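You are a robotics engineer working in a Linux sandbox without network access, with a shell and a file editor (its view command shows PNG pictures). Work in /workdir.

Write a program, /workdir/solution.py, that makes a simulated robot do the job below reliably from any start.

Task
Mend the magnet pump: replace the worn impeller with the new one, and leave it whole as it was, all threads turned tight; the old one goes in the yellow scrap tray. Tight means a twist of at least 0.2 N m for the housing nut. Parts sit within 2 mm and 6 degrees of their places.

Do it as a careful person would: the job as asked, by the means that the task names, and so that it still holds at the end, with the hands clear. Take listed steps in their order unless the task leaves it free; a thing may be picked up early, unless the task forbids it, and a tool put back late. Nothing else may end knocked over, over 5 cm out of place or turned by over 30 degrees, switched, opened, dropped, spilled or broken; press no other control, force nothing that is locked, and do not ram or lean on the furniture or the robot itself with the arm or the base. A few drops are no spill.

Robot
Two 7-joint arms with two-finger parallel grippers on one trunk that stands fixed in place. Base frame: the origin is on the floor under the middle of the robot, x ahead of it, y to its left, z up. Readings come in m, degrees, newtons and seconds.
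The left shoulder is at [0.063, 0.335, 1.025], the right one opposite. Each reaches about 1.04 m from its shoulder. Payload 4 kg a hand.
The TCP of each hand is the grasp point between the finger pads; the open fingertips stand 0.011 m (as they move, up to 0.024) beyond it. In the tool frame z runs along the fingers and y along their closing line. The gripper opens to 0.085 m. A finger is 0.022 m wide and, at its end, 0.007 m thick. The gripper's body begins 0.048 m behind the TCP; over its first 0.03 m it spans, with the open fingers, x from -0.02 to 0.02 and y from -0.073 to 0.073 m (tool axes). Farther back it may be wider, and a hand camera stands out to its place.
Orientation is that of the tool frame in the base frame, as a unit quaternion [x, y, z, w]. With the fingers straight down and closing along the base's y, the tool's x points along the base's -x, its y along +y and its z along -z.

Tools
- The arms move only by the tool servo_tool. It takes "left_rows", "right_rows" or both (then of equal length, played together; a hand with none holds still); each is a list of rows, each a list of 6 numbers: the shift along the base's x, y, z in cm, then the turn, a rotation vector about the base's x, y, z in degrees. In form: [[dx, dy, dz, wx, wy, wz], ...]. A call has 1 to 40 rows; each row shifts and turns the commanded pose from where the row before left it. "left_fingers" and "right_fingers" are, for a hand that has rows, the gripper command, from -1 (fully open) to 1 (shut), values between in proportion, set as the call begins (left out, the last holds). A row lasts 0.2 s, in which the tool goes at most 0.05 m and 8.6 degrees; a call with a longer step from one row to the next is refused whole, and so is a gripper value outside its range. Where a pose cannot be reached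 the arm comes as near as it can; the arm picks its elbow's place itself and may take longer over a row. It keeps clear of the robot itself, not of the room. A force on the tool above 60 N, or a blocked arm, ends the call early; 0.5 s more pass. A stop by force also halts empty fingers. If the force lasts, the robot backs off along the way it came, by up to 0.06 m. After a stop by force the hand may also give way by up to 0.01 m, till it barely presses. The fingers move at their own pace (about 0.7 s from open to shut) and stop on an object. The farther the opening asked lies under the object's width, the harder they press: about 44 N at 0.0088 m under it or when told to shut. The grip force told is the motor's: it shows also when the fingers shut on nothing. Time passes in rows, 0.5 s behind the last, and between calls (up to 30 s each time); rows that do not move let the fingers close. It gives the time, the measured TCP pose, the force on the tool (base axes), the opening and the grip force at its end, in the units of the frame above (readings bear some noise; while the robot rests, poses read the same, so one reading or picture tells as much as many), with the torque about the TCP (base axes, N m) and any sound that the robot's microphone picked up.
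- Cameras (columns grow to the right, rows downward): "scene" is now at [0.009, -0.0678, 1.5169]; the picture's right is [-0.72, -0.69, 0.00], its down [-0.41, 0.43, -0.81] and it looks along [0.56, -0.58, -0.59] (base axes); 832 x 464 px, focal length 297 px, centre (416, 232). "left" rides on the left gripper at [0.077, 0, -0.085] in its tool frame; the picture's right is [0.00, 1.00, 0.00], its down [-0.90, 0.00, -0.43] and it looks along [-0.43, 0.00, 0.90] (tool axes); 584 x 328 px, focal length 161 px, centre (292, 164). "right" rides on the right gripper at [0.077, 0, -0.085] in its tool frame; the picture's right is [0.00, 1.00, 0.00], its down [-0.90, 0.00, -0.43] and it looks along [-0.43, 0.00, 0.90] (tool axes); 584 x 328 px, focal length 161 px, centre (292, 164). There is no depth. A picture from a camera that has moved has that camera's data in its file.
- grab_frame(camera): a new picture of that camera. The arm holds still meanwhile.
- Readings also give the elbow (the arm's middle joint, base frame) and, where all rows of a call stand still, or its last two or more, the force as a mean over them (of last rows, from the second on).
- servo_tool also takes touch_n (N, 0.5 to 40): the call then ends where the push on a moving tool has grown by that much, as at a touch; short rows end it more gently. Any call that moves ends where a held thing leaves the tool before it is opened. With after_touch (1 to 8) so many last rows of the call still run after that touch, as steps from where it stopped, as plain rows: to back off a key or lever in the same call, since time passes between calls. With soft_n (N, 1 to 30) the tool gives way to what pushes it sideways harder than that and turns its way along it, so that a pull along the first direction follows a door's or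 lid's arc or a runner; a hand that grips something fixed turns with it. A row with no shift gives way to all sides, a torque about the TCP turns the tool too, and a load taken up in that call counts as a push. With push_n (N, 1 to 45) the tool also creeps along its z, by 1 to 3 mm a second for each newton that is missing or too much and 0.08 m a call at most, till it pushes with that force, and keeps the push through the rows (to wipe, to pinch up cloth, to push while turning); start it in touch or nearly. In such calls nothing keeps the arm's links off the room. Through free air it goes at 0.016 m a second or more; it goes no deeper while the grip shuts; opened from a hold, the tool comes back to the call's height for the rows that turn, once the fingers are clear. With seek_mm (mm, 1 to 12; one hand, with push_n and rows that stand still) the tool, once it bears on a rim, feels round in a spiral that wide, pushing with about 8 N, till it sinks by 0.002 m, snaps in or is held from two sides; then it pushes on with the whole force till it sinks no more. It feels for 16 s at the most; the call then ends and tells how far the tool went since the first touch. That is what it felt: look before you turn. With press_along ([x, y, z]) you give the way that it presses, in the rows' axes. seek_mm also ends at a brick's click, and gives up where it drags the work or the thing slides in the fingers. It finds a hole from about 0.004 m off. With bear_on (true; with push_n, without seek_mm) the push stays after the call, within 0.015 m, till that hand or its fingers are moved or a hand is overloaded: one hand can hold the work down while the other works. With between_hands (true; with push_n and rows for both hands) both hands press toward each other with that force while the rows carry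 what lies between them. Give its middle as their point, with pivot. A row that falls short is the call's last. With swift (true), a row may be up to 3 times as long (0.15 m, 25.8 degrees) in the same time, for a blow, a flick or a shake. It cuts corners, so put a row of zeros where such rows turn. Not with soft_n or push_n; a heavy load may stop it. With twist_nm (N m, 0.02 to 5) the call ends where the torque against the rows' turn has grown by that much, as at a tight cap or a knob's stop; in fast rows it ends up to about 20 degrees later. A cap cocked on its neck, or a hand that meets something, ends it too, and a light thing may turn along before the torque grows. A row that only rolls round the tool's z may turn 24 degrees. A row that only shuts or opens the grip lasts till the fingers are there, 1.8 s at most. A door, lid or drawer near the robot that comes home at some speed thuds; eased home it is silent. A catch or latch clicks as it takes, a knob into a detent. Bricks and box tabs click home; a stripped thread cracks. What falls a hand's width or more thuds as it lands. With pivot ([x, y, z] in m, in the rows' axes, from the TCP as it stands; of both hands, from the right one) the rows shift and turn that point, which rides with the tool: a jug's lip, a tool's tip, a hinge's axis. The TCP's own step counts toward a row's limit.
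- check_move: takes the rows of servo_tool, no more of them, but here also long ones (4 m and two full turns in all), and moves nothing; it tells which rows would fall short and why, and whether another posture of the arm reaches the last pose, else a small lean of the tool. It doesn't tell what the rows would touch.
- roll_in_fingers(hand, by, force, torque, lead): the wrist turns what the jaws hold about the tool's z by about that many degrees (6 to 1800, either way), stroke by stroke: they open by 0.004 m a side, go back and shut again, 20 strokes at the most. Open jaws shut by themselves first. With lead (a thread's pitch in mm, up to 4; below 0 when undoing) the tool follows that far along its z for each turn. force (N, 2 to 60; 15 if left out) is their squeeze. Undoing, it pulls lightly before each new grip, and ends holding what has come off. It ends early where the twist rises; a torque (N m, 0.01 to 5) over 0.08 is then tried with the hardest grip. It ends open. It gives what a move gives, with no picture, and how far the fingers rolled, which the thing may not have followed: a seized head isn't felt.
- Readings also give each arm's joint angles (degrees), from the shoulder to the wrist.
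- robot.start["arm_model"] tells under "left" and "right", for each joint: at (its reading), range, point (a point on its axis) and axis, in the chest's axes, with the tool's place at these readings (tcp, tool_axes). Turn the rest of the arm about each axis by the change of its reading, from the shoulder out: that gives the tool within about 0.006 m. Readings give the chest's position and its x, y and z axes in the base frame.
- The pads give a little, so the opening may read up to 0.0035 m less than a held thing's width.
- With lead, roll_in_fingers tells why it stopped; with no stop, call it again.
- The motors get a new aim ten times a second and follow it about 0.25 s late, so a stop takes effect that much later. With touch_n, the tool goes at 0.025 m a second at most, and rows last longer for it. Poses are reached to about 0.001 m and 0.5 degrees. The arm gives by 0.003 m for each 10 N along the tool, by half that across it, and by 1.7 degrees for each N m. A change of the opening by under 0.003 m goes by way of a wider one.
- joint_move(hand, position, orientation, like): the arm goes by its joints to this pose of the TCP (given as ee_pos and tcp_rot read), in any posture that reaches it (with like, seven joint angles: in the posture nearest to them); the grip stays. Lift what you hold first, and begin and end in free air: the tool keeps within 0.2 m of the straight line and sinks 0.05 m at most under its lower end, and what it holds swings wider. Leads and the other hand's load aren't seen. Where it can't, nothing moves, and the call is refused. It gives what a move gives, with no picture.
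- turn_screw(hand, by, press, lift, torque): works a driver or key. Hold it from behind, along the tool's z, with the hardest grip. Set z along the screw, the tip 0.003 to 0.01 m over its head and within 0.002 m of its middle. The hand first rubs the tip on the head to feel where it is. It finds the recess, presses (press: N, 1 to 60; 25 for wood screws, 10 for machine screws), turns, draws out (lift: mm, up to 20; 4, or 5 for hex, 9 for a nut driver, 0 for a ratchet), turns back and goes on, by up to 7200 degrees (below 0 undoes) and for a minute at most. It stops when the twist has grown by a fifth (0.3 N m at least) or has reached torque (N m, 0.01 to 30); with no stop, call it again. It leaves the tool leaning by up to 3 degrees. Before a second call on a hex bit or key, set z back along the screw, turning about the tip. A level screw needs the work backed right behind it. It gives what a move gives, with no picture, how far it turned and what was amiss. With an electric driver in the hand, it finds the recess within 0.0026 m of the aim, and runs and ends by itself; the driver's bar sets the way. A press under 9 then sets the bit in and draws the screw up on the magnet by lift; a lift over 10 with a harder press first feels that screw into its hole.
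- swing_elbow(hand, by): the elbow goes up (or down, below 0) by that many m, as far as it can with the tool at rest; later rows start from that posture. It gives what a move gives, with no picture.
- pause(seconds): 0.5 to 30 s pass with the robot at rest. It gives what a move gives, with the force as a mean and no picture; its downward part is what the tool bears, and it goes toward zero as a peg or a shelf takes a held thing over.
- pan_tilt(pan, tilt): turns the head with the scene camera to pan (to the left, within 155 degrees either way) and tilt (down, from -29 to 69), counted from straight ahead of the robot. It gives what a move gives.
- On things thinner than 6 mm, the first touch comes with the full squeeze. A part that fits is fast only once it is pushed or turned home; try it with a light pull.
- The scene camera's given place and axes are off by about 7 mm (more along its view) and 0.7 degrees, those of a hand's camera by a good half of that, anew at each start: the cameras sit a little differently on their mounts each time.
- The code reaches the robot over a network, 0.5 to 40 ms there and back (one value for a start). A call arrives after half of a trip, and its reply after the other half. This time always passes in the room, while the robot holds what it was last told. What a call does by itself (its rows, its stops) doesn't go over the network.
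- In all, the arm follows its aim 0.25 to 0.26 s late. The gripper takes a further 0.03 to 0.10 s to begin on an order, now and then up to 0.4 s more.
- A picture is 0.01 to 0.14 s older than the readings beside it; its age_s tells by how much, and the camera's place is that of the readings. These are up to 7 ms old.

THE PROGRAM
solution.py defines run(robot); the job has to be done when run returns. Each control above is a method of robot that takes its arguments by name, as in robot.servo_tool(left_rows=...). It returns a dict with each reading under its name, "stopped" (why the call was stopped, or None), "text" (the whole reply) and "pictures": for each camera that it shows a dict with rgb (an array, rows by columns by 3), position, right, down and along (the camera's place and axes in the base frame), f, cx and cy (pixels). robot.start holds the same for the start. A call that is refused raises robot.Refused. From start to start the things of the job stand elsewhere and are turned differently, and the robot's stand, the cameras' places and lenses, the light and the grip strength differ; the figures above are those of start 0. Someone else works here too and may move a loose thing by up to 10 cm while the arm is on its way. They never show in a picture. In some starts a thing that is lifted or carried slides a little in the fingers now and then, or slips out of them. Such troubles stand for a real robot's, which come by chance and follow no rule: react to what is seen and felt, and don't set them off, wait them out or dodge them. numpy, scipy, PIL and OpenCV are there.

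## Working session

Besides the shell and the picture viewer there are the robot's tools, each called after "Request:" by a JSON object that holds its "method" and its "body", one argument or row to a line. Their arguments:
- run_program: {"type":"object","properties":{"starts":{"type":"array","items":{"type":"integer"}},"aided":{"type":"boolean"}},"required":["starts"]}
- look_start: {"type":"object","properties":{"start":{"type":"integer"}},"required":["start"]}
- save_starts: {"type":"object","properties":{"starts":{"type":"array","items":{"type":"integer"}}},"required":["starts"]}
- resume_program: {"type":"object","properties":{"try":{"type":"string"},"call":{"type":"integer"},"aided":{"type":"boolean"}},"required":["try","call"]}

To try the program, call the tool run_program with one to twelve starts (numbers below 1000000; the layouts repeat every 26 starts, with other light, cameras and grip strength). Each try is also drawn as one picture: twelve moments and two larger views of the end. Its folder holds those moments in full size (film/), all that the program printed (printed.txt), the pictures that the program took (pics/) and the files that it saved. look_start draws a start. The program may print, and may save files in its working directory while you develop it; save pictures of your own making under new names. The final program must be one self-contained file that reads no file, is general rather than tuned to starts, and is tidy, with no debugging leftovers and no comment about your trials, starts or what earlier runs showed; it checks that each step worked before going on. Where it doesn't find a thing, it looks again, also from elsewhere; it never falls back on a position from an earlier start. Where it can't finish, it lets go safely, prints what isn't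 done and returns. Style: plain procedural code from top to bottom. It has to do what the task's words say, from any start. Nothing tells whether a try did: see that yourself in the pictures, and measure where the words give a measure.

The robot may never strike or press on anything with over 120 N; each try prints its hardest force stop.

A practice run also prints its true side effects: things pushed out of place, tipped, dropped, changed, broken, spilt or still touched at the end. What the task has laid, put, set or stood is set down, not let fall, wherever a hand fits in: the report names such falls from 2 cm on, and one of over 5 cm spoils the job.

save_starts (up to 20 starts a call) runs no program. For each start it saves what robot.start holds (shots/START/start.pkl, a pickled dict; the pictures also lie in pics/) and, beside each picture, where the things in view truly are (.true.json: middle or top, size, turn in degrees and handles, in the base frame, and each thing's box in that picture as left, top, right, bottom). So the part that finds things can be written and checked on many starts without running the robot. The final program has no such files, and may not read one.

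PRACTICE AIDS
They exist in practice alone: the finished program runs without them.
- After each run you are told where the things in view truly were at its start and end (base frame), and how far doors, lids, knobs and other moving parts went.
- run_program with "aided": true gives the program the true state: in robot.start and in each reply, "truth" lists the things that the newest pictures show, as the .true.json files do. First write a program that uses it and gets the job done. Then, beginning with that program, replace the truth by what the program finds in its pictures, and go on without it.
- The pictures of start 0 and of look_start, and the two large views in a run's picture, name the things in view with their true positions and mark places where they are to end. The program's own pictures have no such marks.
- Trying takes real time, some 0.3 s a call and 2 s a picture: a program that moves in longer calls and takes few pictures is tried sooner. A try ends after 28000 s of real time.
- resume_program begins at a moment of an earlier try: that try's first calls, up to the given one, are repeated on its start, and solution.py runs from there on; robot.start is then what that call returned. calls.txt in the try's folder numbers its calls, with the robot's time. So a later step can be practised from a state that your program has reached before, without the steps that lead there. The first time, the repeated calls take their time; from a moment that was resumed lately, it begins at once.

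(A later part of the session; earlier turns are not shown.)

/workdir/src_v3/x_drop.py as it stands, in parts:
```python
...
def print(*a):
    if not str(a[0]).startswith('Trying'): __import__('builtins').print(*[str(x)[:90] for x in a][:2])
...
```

View /tmp/m.png

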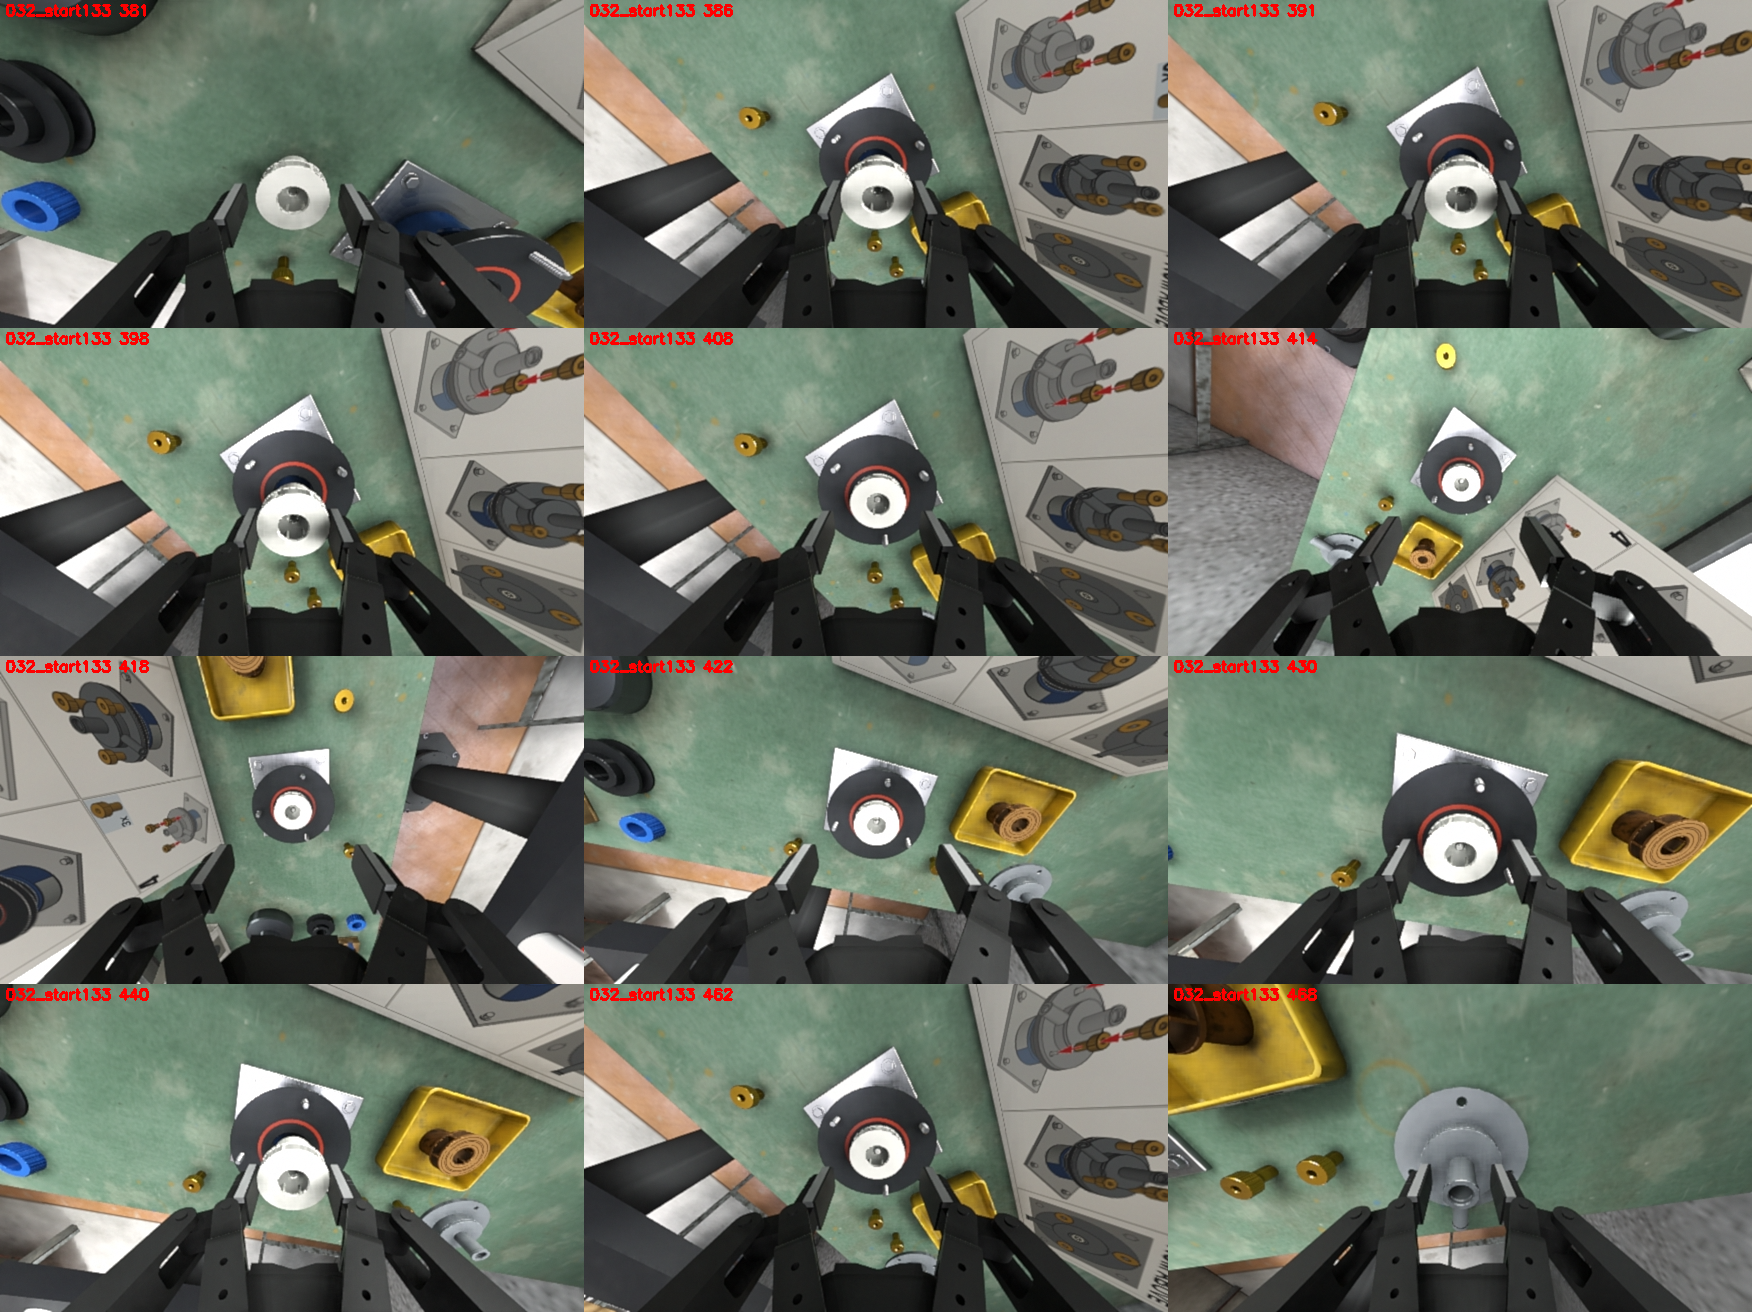

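Request:
{"method": "run_program", "body": {
  "starts": [136,137,138,139,140,141,142,143,144,145,146,147]
}}

```text
start 136: the program ran to its end; ended at 1193 s after 575 calls; force stops 0; side effects: none; picture: runs/033_start136/film.png
truly, at the start (base frame, m): new impeller middle [0.597, -0.377, 0.747], turned -143.0 degrees; pump housing middle [0.702, -0.16, 0.813], turned -90.0 degrees; housing nut middle [0.76, -0.16, 0.805], turned -90.0 degrees; housing nut middle [0.693, -0.113, 0.805], turned -90.0 degrees; housing nut middle [0.693, -0.207, 0.805], turned -90.0 degrees; yellow scrap tray top [0.747, -0.302, 0.729], turned -6.0 degrees; crown ring middle [0.575, 0.2, 0.734], turned -90.0 degrees; scrap tray middle [0.747, -0.302, 0.74], turned -6.0 degrees; line feeder middle [0.59, 0.307, 0.759], turned -90.0 degrees
truly, at the end (base frame, m): new impeller middle [0.71, -0.161, 0.779], turned -78.0 degrees; pump housing middle [0.702, -0.159, 0.813], turned -90.0 degrees; housing nut middle [0.76, -0.16, 0.805], turned 41.0 degrees; housing nut middle [0.693, -0.113, 0.805], turned 29.0 degrees; housing nut middle [0.693, -0.207, 0.805], turned 27.0 degrees; worn impeller middle [0.748, -0.302, 0.751], turned -148.0 degrees; yellow scrap tray top [0.747, -0.302, 0.729], turned -6.0 degrees; scrap tray middle [0.747, -0.302, 0.74], turned -6.0 degrees; drive shaft middle [0.59, 0.38, 0.799], turned -90.0 degrees; line feeder middle [0.59, 0.307, 0.759], turned -90.0 degrees; gear pin middle [0.59, 0.43, 0.742], turned -90.0 degrees; leaflet middle [1.053, -0.192, 0.858], turned -86.0 degrees; winch parts block middle [0.59, 0.39, 0.748], turned -90.0 degrees
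The pump is mended.

start 137: the program ran to its end; ended at 1174 s after 591 calls; force stops 0; side effects: none; picture: runs/033_start137/film.png
truly, at the start (base frame, m): new impeller middle [0.57, -0.35, 0.747], turned -17.0 degrees; pump housing middle [0.702, -0.26, 0.813], turned -90.0 degrees; housing nut middle [0.76, -0.26, 0.805], turned -90.0 degrees; housing nut middle [0.693, -0.213, 0.805], turned -90.0 degrees; housing nut middle [0.693, -0.307, 0.805], turned -90.0 degrees; yellow scrap tray top [0.702, -0.468, 0.729], turned -21.0 degrees; crown ring middle [0.575, 0.1, 0.734], turned -90.0 degrees; line feeder middle [0.59, 0.207, 0.759], turned -90.0 degrees
truly, at the end (base frame, m): new impeller middle [0.709, -0.26, 0.779], turned 35.0 degrees; pump housing middle [0.703, -0.26, 0.813], turned -90.0 degrees; housing nut middle [0.76, -0.26, 0.805], turned 28.0 degrees; housing nut middle [0.693, -0.213, 0.805], turned 27.0 degrees; housing nut middle [0.693, -0.307, 0.805], turned 30.0 degrees; worn impeller middle [0.699, -0.466, 0.751], turned -93.0 degrees; yellow scrap tray top [0.702, -0.468, 0.729], turned -21.0 degrees; scrap tray middle [0.702, -0.468, 0.74], turned -21.0 degrees; drive shaft middle [0.59, 0.28, 0.799], turned -90.0 degrees; leaflet middle [0.995, -0.35, 0.858], turned -88.0 degrees; winch parts block middle [0.59, 0.29, 0.748], turned -90.0 degrees; line feeder middle [0.59, 0.207, 0.759], turned -90.0 degrees
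The pump is mended.

start 138: the program ran to its end; ended at 1200 s after 578 calls; force stops 0; side effects: none; picture: runs/033_start138/film.png
truly, at the start (base frame, m): new impeller middle [0.608, -0.4, 0.747], turned 77.0 degrees; pump housing middle [0.702, -0.16, 0.813], turned -90.0 degrees; housing nut middle [0.76, -0.16, 0.805], turned -90.0 degrees; housing nut middle [0.693, -0.113, 0.805], turned -90.0 degrees; housing nut middle [0.693, -0.207, 0.805], turned -90.0 degrees; yellow scrap tray top [0.75, -0.35, 0.729], turned -90.0 degrees; crown ring middle [0.575, 0.2, 0.734], turned -90.0 degrees; tailing jaw middle [0.67, 0.205, 0.739], turned -90.0 degrees; scrap tray middle [0.75, -0.35, 0.74], turned -90.0 degrees; line feeder middle [0.59, 0.307, 0.759], turned -90.0 degrees
truly, at the end (base frame, m): new impeller middle [0.71, -0.16, 0.779], turned 143.0 degrees; pump housing middle [0.702, -0.16, 0.813], turned -90.0 degrees; housing nut middle [0.76, -0.16, 0.805], turned 40.0 degrees; housing nut middle [0.693, -0.113, 0.805], turned 25.0 degrees; housing nut middle [0.693, -0.207, 0.805], turned 40.0 degrees; worn impeller middle [0.741, -0.35, 0.751], turned -77.0 degrees; yellow scrap tray top [0.75, -0.35, 0.729], turned -90.0 degrees; scrap tray middle [0.75, -0.35, 0.74], turned -90.0 degrees; drive shaft middle [0.59, 0.38, 0.799], turned -90.0 degrees; leaflet middle [1.018, -0.239, 0.858], turned -76.0 degrees; line feeder middle [0.59, 0.307, 0.759], turned -90.0 degrees; gear pin middle [0.59, 0.43, 0.742], turned -90.0 degrees; winch parts block middle [0.59, 0.39, 0.748], turned -90.0 degrees
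The pump is mended.

start 139: the program ran to its end; ended at 1240 s after 592 calls; force stops 0; side effects: none; picture: runs/033_start139/film.png
truly, at the start (base frame, m): new impeller middle [0.767, -0.29, 0.747], turned 21.0 degrees; pump housing middle [0.702, -0.16, 0.813], turned -90.0 degrees; housing nut middle [0.76, -0.16, 0.805], turned -90.0 degrees; housing nut middle [0.693, -0.113, 0.805], turned -90.0 degrees; housing nut middle [0.693, -0.207, 0.805], turned -90.0 degrees; yellow scrap tray top [0.616, -0.307, 0.729], turned 124.0 degrees; crown ring middle [0.575, 0.2, 0.734], turned -90.0 degrees; line feeder middle [0.59, 0.307, 0.759], turned -90.0 degrees; tailing jaw middle [0.67, 0.205, 0.739], turned -90.0 degrees; scrap tray middle [0.616, -0.307, 0.74], turned 124.0 degrees; drive shaft middle [0.59, 0.38, 0.799], turned -90.0 degrees; winch drum middle [0.805, 0.195, 0.765], turned -90.0 degrees; winch parts block middle [0.59, 0.39, 0.748], turned -90.0 degrees; gear pin middle [0.59, 0.43, 0.742], turned -90.0 degrees
truly, at the end (base frame, m): new impeller middle [0.71, -0.16, 0.779], turned 62.0 degrees; pump housing middle [0.702, -0.159, 0.813], turned -90.0 degrees; housing nut middle [0.76, -0.16, 0.805], turned 41.0 degrees; housing nut middle [0.693, -0.113, 0.805], turned 27.0 degrees; housing nut middle [0.693, -0.207, 0.805], turned 32.0 degrees; worn impeller middle [0.615, -0.306, 0.751], turned -102.0 degrees; yellow scrap tray top [0.616, -0.307, 0.729], turned 124.0 degrees; scrap tray middle [0.616, -0.307, 0.74], turned 124.0 degrees; drive shaft middle [0.59, 0.38, 0.799], turned -90.0 degrees; line feeder middle [0.59, 0.307, 0.759], turned -90.0 degrees; gear pin middle [0.59, 0.43, 0.742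], turned -90.0 degrees; winch parts block middle [0.59, 0.39, 0.748], turned -90.0 degrees
Trying again: the housing slipped out of the fingers.
The pump is mended.

start 140: the program ran to its end; ended at 1197 s after 585 calls; force stops 0; side effects: none; picture: runs/033_start140/film.png
truly, at the start (base frame, m): new impeller middle [0.681, -0.056, 0.747], turned -50.0 degrees; pump housing middle [0.702, -0.16, 0.813], turned -90.0 degrees; housing nut middle [0.76, -0.16, 0.805], turned -90.0 degrees; housing nut middle [0.693, -0.113, 0.805], turned -90.0 degrees; housing nut middle [0.693, -0.207, 0.805], turned -90.0 degrees; yellow scrap tray top [0.741, -0.306, 0.729], turned -14.0 degrees; crown ring middle [0.575, 0.2, 0.734], turned -90.0 degrees
truly, at the end (base frame, m): new impeller middle [0.71, -0.159, 0.779], turned -75.0 degrees; pump housing middle [0.701, -0.159, 0.813], turned -90.0 degrees; housing nut middle [0.76, -0.16, 0.805], turned 30.0 degrees; housing nut middle [0.693, -0.113, 0.805], turned 24.0 degrees; housing nut middle [0.693, -0.207, 0.805], turned 36.0 degrees; worn impeller middle [0.741, -0.307, 0.751], turned -57.0 degrees; yellow scrap tray top [0.741, -0.306, 0.729], turned -14.0 degrees; scrap tray middle [0.741, -0.306, 0.74], turned -14.0 degrees; drive shaft middle [0.59, 0.38, 0.799], turned -90.0 degrees; leaflet middle [0.987, -0.178, 0.858], turned -99.0 degrees; line feeder middle [0.59, 0.307, 0.759], turned -90.0 degrees; winch parts block middle [0.59, 0.39, 0.748], turned -90.0 degrees
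The pump is mended.

start 141: the program ran to its end; ended at 1156 s after 567 calls; force stops 0; side effects: none; picture: runs/033_start141/film.png
truly, at the start (base frame, m): new impeller middle [0.778, -0.139, 0.747], turned 16.0 degrees; pump housing middle [0.702, -0.26, 0.813], turned -90.0 degrees; housing nut middle [0.76, -0.26, 0.805], turned -90.0 degrees; housing nut middle [0.693, -0.213, 0.805], turned -90.0 degrees; housing nut middle [0.693, -0.307, 0.805], turned -90.0 degrees; yellow scrap tray top [0.738, -0.437, 0.729], turned -86.0 degrees; crown ring middle [0.575, 0.1, 0.734], turned -90.0 degrees; line feeder middle [0.59, 0.207, 0.759], turned -90.0 degrees; scrap tray middle [0.738, -0.437, 0.74], turned -86.0 degrees; drive shaft middle [0.59, 0.28, 0.799], turned -90.0 degrees; tailing jaw middle [0.67, 0.105, 0.739], turned -90.0 degrees; winch parts block middle [0.59, 0.29, 0.748], turned -90.0 degrees
truly, at the end (base frame, m): new impeller middle [0.71, -0.259, 0.779], turned 53.0 degrees; pump housing middle [0.702, -0.26, 0.813], turned -90.0 degrees; housing nut middle [0.76, -0.26, 0.805], turned 39.0 degrees; housing nut middle [0.693, -0.213, 0.805], turned 27.0 degrees; housing nut middle [0.693, -0.307, 0.805], turned 29.0 degrees; worn impeller middle [0.736, -0.438, 0.751], turned -150.0 degrees; yellow scrap tray top [0.738, -0.437, 0.729], turned -86.0 degrees; scrap tray middle [0.738, -0.437, 0.74], turned -86.0 degrees; drive shaft middle [0.59, 0.28, 0.799], turned -90.0 degrees; leaflet middle [1.004, -0.296, 0.858], turned -78.0 degrees; gear pin middle [0.59, 0.33, 0.742], turned -90.0 degrees; winch parts block middle [0.59, 0.29, 0.748], turned -90.0 degrees; line feeder middle [0.59, 0.207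, 0.759], turned -90.0 degrees
The pump is mended.

start 142: the program ran to its end; ended at 1535 s after 755 calls; force stops 0; side effects: none; picture: runs/033_start142/film.png
truly, at the start (base frame, m): new impeller middle [0.613, -0.527, 0.747], turned -110.0 degrees; pump housing middle [0.702, -0.26, 0.813], turned -90.0 degrees; housing nut middle [0.76, -0.26, 0.805], turned -90.0 degrees; housing nut middle [0.693, -0.213, 0.805], turned -90.0 degrees; housing nut middle [0.693, -0.307, 0.805], turned -90.0 degrees; yellow scrap tray top [0.75, -0.45, 0.729], turned -90.0 degrees; crown ring middle [0.575, 0.1, 0.734], turned -90.0 degrees; line feeder middle [0.59, 0.207, 0.759], turned -90.0 degrees; drive shaft middle [0.59, 0.28, 0.799], turned -90.0 degrees; tailing jaw middle [0.67, 0.105, 0.739], turned -90.0 degrees; winch drum middle [0.805, 0.095, 0.765], turned -90.0 degrees; scrap tray middle [0.75, -0.45, 0.74], turned -90.0 degrees; winch parts block middle [0.59, 0.29, 0.748], turned -90.0 degrees
truly, at the end (base frame, m): new impeller middle [0.71, -0.261, 0.779], turned -39.0 degrees; pump housing middle [0.702, -0.261, 0.813], turned -90.0 degrees; housing nut middle [0.76, -0.26, 0.805], turned 167.0 degrees; housing nut middle [0.693, -0.213, 0.805], turned 34.0 degrees; housing nut middle [0.693, -0.307, 0.805], turned 28.0 degrees; worn impeller middle [0.743, -0.45, 0.751], turned -30.0 degrees; yellow scrap tray top [0.75, -0.45, 0.729], turned -90.0 degrees; scrap tray middle [0.75, -0.45, 0.74], turned -90.0 degrees; drive shaft middle [0.59, 0.28, 0.799], turned -90.0 degrees; leaflet middle [1.04, -0.335, 0.858], turned -86.0 degrees; gear pin middle [0.59, 0.33, 0.742], turned -90.0 degrees; winch parts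 block middle [0.59, 0.29, 0.748], turned -90.0 degrees; line feeder middle [0.59, 0.207, 0.759], turned -90.0 degrees
Trying again: the worn impeller is not where it was.
Trying again: the first nut is not where it was.
Trying again: the first nut could not be reached.
Trying again: the third nut slipped out of the fingers.
The pump is mended.

start 143: the program ran to its end; ended at 1176 s after 586 calls; force stops 0; side effects: none; picture: runs/033_start143/film.png
truly, at the start (base frame, m): new impeller middle [0.595, -0.137, 0.747], turned -108.0 degrees; pump housing middle [0.702, -0.16, 0.813], turned -90.0 degrees; housing nut middle [0.76, -0.16, 0.805], turned -90.0 degrees; housing nut middle [0.693, -0.113, 0.805], turned -90.0 degrees; housing nut middle [0.693, -0.207, 0.805], turned -90.0 degrees; yellow scrap tray top [0.75, -0.35, 0.729], turned -90.0 degrees; crown ring middle [0.575, 0.2, 0.734], turned -90.0 degrees; tailing jaw middle [0.67, 0.205, 0.739], turned -90.0 degrees; line feeder middle [0.59, 0.307, 0.759], turned -90.0 degrees; winch drum middle [0.805, 0.195, 0.765], turned -90.0 degrees; drive shaft middle [0.59, 0.38, 0.799], turned -90.0 degrees
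truly, at the end (base frame, m): new impeller middle [0.709, -0.16, 0.779], turned -84.0 degrees; pump housing middle [0.702, -0.16, 0.813], turned -90.0 degrees; housing nut middle [0.76, -0.16, 0.805], turned 38.0 degrees; housing nut middle [0.693, -0.113, 0.805], turned 24.0 degrees; housing nut middle [0.693, -0.207, 0.805], turned 25.0 degrees; worn impeller middle [0.748, -0.35, 0.751], turned -106.0 degrees; yellow scrap tray top [0.75, -0.35, 0.729], turned -90.0 degrees; scrap tray middle [0.75, -0.35, 0.74], turned -90.0 degrees; leaflet middle [0.939, -0.18, 0.858], turned -94.0 degrees; drive shaft middle [0.59, 0.38, 0.799], turned -90.0 degrees; line feeder middle [0.59, 0.307, 0.759], turned -90.0 degrees; gear pin middle [0.59, 0.43, 0.742], turned -90.0 degrees; winch parts block middle [0.59, 0.39, 0.748], turned -90.0 degrees
The pump is mended.

start 144: the program ran to its end; ended at 1191 s after 591 calls; force stops 0; side effects: none; picture: runs/033_start144/film.png
truly, at the start (base frame, m): new impeller middle [0.698, 0.003, 0.747], turned -75.0 degrees; pump housing middle [0.702, -0.16, 0.813], turned -90.0 degrees; housing nut middle [0.76, -0.16, 0.805], turned -90.0 degrees; housing nut middle [0.693, -0.113, 0.805], turned -90.0 degrees; housing nut middle [0.693, -0.207, 0.805], turned -90.0 degrees; yellow scrap tray top [0.713, -0.325, 0.729], turned -4.0 degrees; crown ring middle [0.575, 0.2, 0.734], turned -90.0 degrees; scrap tray middle [0.713, -0.325, 0.74], turned -4.0 degrees
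truly, at the end (base frame, m): new impeller middle [0.71, -0.161, 0.779], turned -89.0 degrees; pump housing middle [0.702, -0.159, 0.813], turned -90.0 degrees; housing nut middle [0.76, -0.16, 0.805], turned 31.0 degrees; housing nut middle [0.693, -0.113, 0.805], turned 27.0 degrees; housing nut middle [0.693, -0.207, 0.805], turned 30.0 degrees; worn impeller middle [0.712, -0.326, 0.751], turned -179.0 degrees; yellow scrap tray top [0.713, -0.325, 0.729], turned -4.0 degrees; scrap tray middle [0.713, -0.325, 0.74], turned -4.0 degrees; drive shaft middle [0.59, 0.38, 0.799], turned -90.0 degrees; line feeder middle [0.59, 0.307, 0.759], turned -90.0 degrees; winch parts block middle [0.59, 0.39, 0.748], turned -90.0 degrees
The pump is mended.

start 145: the program ran to its end; ended at 1179 s after 572 calls; force stops 0; side effects: none; picture: runs/033_start145/film.png
truly, at the start (base frame, m): new impeller middle [0.624, -0.331, 0.747], turned -170.0 degrees; pump housing middle [0.702, -0.16, 0.813], turned -90.0 degrees; housing nut middle [0.76, -0.16, 0.805], turned -90.0 degrees; housing nut middle [0.693, -0.113, 0.805], turned -90.0 degrees; housing nut middle [0.693, -0.207, 0.805], turned -90.0 degrees; yellow scrap tray top [0.761, -0.318, 0.729], turned -107.0 degrees; crown ring middle [0.575, 0.2, 0.734], turned -90.0 degrees; tailing jaw middle [0.67, 0.205, 0.739], turned -90.0 degrees; line feeder middle [0.59, 0.307, 0.759], turned -90.0 degrees; drive shaft middle [0.59, 0.38, 0.799], turned -90.0 degrees; winch drum middle [0.805, 0.195, 0.765], turned -90.0 degrees
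truly, at the end (base frame, m): new impeller middle [0.71, -0.16, 0.779], turned -124.0 degrees; pump housing middle [0.703, -0.161, 0.813], turned -90.0 degrees; housing nut middle [0.76, -0.16, 0.805], turned 40.0 degrees; housing nut middle [0.693, -0.113, 0.805], turned 25.0 degrees; housing nut middle [0.693, -0.207, 0.805], turned -1.0 degrees; worn impeller middle [0.759, -0.317, 0.751], turned -119.0 degrees; yellow scrap tray top [0.761, -0.318, 0.729], turned -107.0 degrees; scrap tray middle [0.761, -0.318, 0.74], turned -107.0 degrees; leaflet middle [0.987, -0.275, 0.858], turned -87.0 degrees; drive shaft middle [0.59, 0.38, 0.799], turned -90.0 degrees; line feeder middle [0.59, 0.307, 0.759], turned -90.0 degrees; gear pin middle [0.59, 0.43, 0.742], turned -90.0 degrees; winch parts block middle [0.59, 0.39, 0.748], turned -90.0 degrees
The pump is mended.

start 146: the program ran to its end; ended at 1247 s after 626 calls; force stops 0; side effects: none; picture: runs/033_start146/film.png
truly, at the start (base frame, m): new impeller middle [0.568, -0.232, 0.747], turned -78.0 degrees; pump housing middle [0.702, -0.21, 0.813], turned -90.0 degrees; housing nut middle [0.76, -0.21, 0.805], turned -90.0 degrees; housing nut middle [0.693, -0.163, 0.805], turned -90.0 degrees; housing nut middle [0.693, -0.257, 0.805], turned -90.0 degrees; yellow scrap tray top [0.63, -0.447, 0.729], turned -24.0 degrees; crown ring middle [0.575, 0.15, 0.734], turned -90.0 degrees; scrap tray middle [0.63, -0.447, 0.74], turned -24.0 degrees; line feeder middle [0.59, 0.257, 0.759], turned -90.0 degrees
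truly, at the end (base frame, m): new impeller middle [0.71, -0.211, 0.779], turned -34.0 degrees; pump housing middle [0.702, -0.21, 0.813], turned -90.0 degrees; housing nut middle [0.76, -0.21, 0.805], turned 26.0 degrees; housing nut middle [0.693, -0.163, 0.805], turned 22.0 degrees; housing nut middle [0.693, -0.257, 0.805], turned 28.0 degrees; worn impeller middle [0.627, -0.445, 0.751], turned -77.0 degrees; yellow scrap tray top [0.63, -0.447, 0.729], turned -23.0 degrees; scrap tray middle [0.63, -0.447, 0.74], turned -23.0 degrees; drive shaft middle [0.59, 0.33, 0.799], turned -90.0 degrees; gear pin middle [0.59, 0.38, 0.742], turned -90.0 degrees; line feeder middle [0.59, 0.257, 0.759], turned -90.0 degrees; winch parts block middle [0.59, 0.34, 0.748], turned -90.0 degrees
Trying again: the worn impeller slipped out of the fingers.
The pump is mended.

start 147: the program ran to its end; ended at 1217 s after 609 calls; force stops 0; side effects: none; picture: runs/033_start147/film.png
truly, at the start (base frame, m): new impeller middle [0.622, -0.361, 0.747], turned 24.0 degrees; pump housing middle [0.702, -0.16, 0.813], turned -90.0 degrees; housing nut middle [0.76, -0.16, 0.805], turned -90.0 degrees; housing nut middle [0.693, -0.113, 0.805], turned -90.0 degrees; housing nut middle [0.693, -0.207, 0.805], turned -90.0 degrees; yellow scrap tray top [0.75, -0.35, 0.729], turned -90.0 degrees; crown ring middle [0.575, 0.2, 0.734], turned -90.0 degrees; line feeder middle [0.59, 0.307, 0.759], turned -90.0 degrees
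truly, at the end (base frame, m): new impeller middle [0.71, -0.161, 0.779], turned 87.0 degrees; pump housing middle [0.703, -0.161, 0.813], turned -90.0 degrees; housing nut middle [0.76, -0.16, 0.805], turned 43.0 degrees; housing nut middle [0.693, -0.113, 0.805], turned 25.0 degrees; housing nut middle [0.693, -0.207, 0.805], turned 28.0 degrees; worn impeller middle [0.747, -0.349, 0.751], turned -77.0 degrees; yellow scrap tray top [0.75, -0.35, 0.729], turned -90.0 degrees; scrap tray middle [0.75, -0.35, 0.74], turned -90.0 degrees; drive shaft middle [0.59, 0.38, 0.799], turned -90.0 degrees; leaflet middle [0.976, -0.154, 0.858], turned -92.0 degrees; line feeder middle [0.59, 0.307, 0.759], turned -90.0 degrees; gear pin middle [0.59, 0.43, 0.742], turned -90.0 degrees; winch parts block middle [0.59, 0.39, 0.748], turned -90.0 degrees
The pump is mended.
```

```bash
cd /workdir; md5sum solution.py runs/033_start147/solution.py runs/032_start124/solution.py; grep -H "Trying" runs/03[23]_start*/printed.txt; for s in 142 146; do ls runs/033_start$s/pics | grep right.png | sed 's/_right.png//' | tr '\n' ' '; echo; done; cat > cs.py <<'E'
import sys,cv2,glob,numpy as np
run,a,b=sys.argv[1],int(sys.argv[2]),int(sys.argv[3]); ims=[]
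for f in sorted(glob.glob(f'runs/{run}/pics/*_right.png')):
    c=int(f.split('/')[-1].split('_')[0])
    if a<=c<=b: ims.append(cv2.putText(cv2.resize(cv2.imread(f),(350,197),interpolation=cv2.INTER_AREA),str(c),(5,15),0,.5,(0,0,255),2))
while len(ims)%5: ims.append(ims[0]*0)
cv2.imwrite(sys.argv[4],np.vstack([np.hstack(ims[i:i+5]) for i in range(0,len(ims),5)])); print(len(ims))
E
python3 cs.py 033_start142 100 470 /tmp/a.png
```

```text
31d8091e3c8c7e53fd9817c4e3917b3f  solution.py
31d8091e3c8c7e53fd9817c4e3917b3f  runs/033_start147/solution.py
31d8091e3c8c7e53fd9817c4e3917b3f  runs/032_start124/solution.py
runs/032_start124/printed.txt:Trying again: the second nut slipped out of the fingers.
runs/032_start133/printed.txt:Trying again: the second nut slipped out of the fingers.
runs/032_start133/printed.txt:Trying again: the new impeller does not go home.
runs/033_start139/printed.txt:Trying again: the housing slipped out of the fingers.
runs/033_start142/printed.txt:Trying again: the worn impeller is not where it was.
runs/033_start142/printed.txt:Trying again: the first nut is not where it was.
runs/033_start142/printed.txt:Trying again: the first nut could not be reached.
runs/033_start142/printed.txt:Trying again: the third nut slipped out of the fingers.
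runs/033_start146/printed.txt:Trying again: the worn impeller slipped out of the fingers.
000 005 007 010 012 014 017 020 022 025 027 030 032 035 037 040 128 130 204 206 285 287 294 298 304 306 313 315 319 324 326 333 339 342 344 346 348 350 352 354 357 363 365 366 372 374 377 381 383 391 393 396 400 402 409 411 417 420 422 424 426 428 430 441 443 445 447 449 451 453 456 461 464 471 473 475 477 479 481 485 488 495 498 505 508 516 519 563 565 568 574 576 581 624 626 629 633 639 641 644 646 648 650 652 655 659 661 668 670 672 674 677 679 681 684 688 691 698 701 709 711 764 812 813 
000 005 007 010 012 014 017 020 022 025 027 030 032 035 037 040 147 149 232 234 314 316 323 326 331 334 341 343 346 354 361 363 365 367 369 371 374 376 379 383 385 386 392 394 397 406 408 417 419 422 426 428 439 441 444 448 450 503 505 508 511 513 562 564 567 575 577 624 679 680 
60
```

View /tmp/a.png

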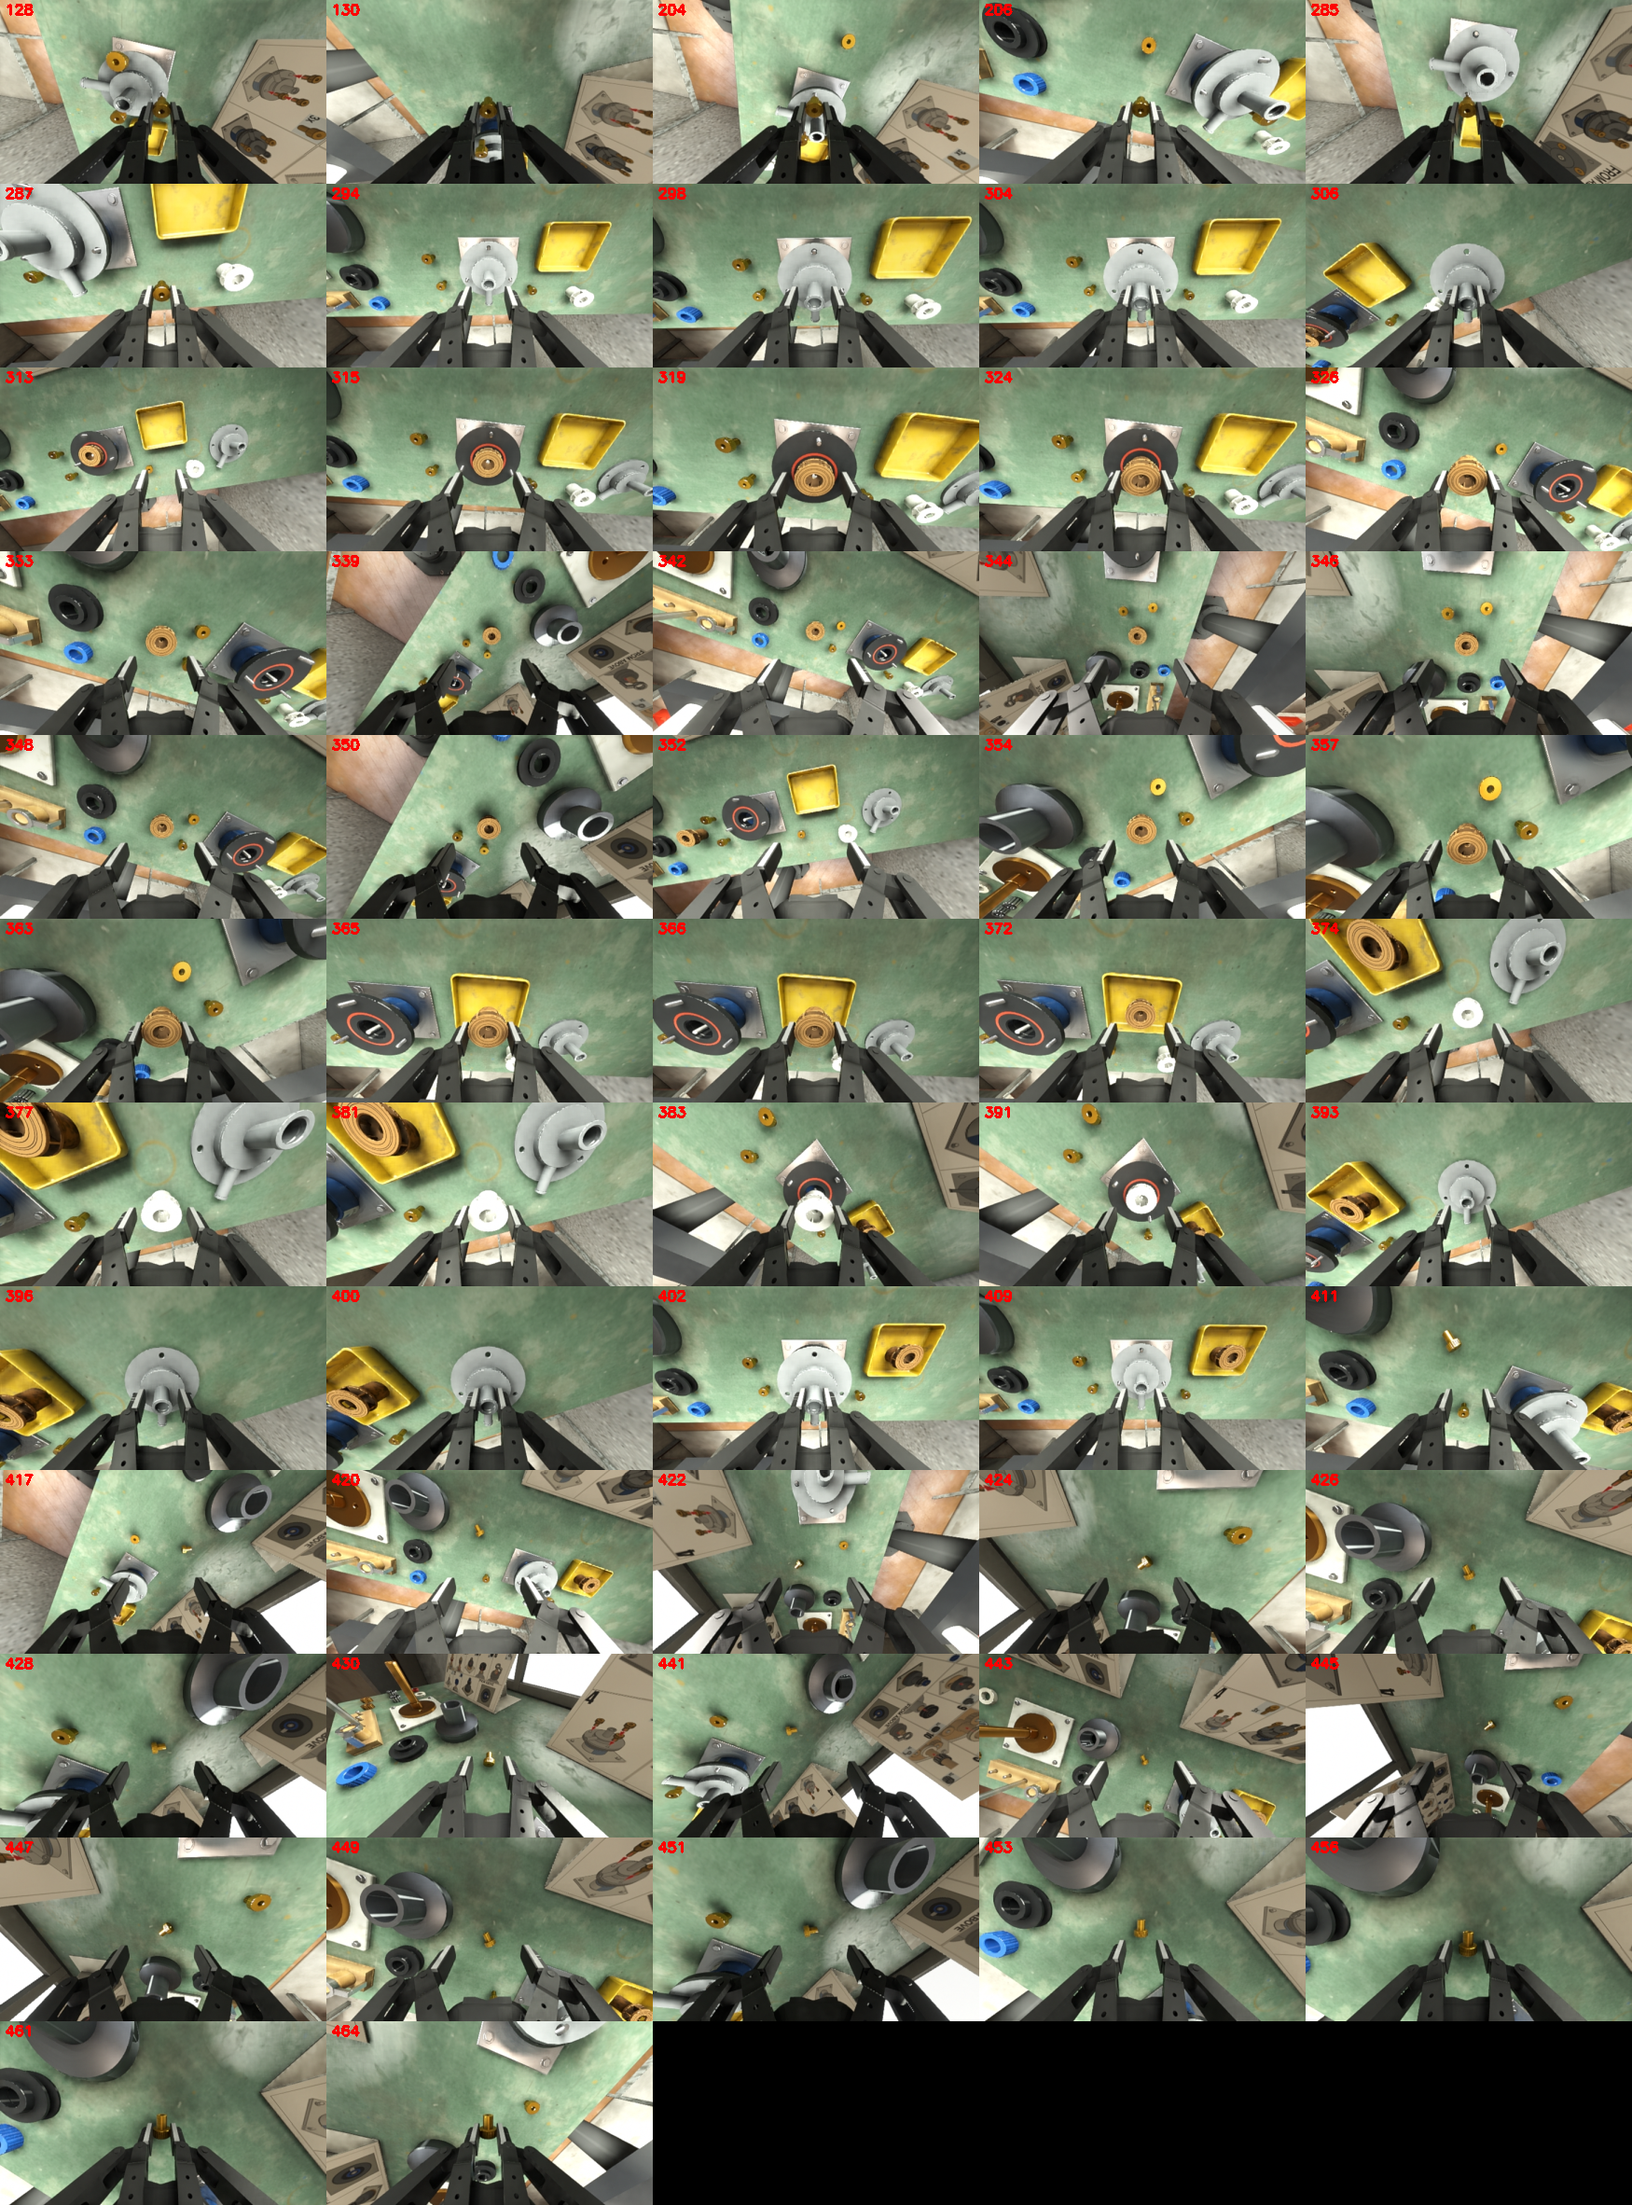

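```bash
cd /workdir; python3 cs.py 033_start146 341 392 /tmp/a.png
```

```text
20
```

View /tmp/a.png

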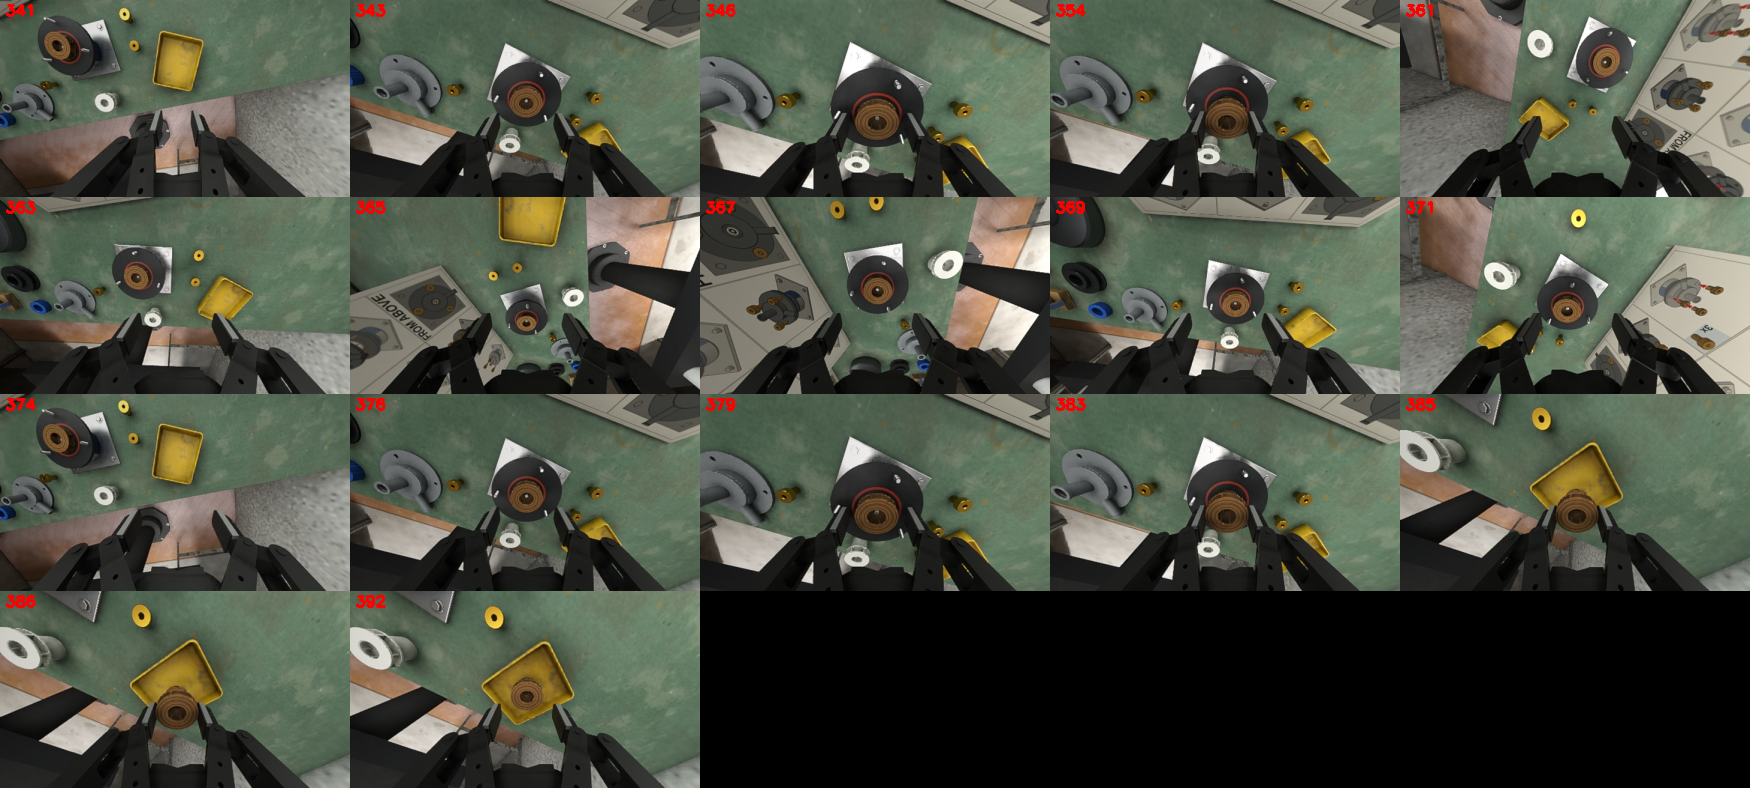

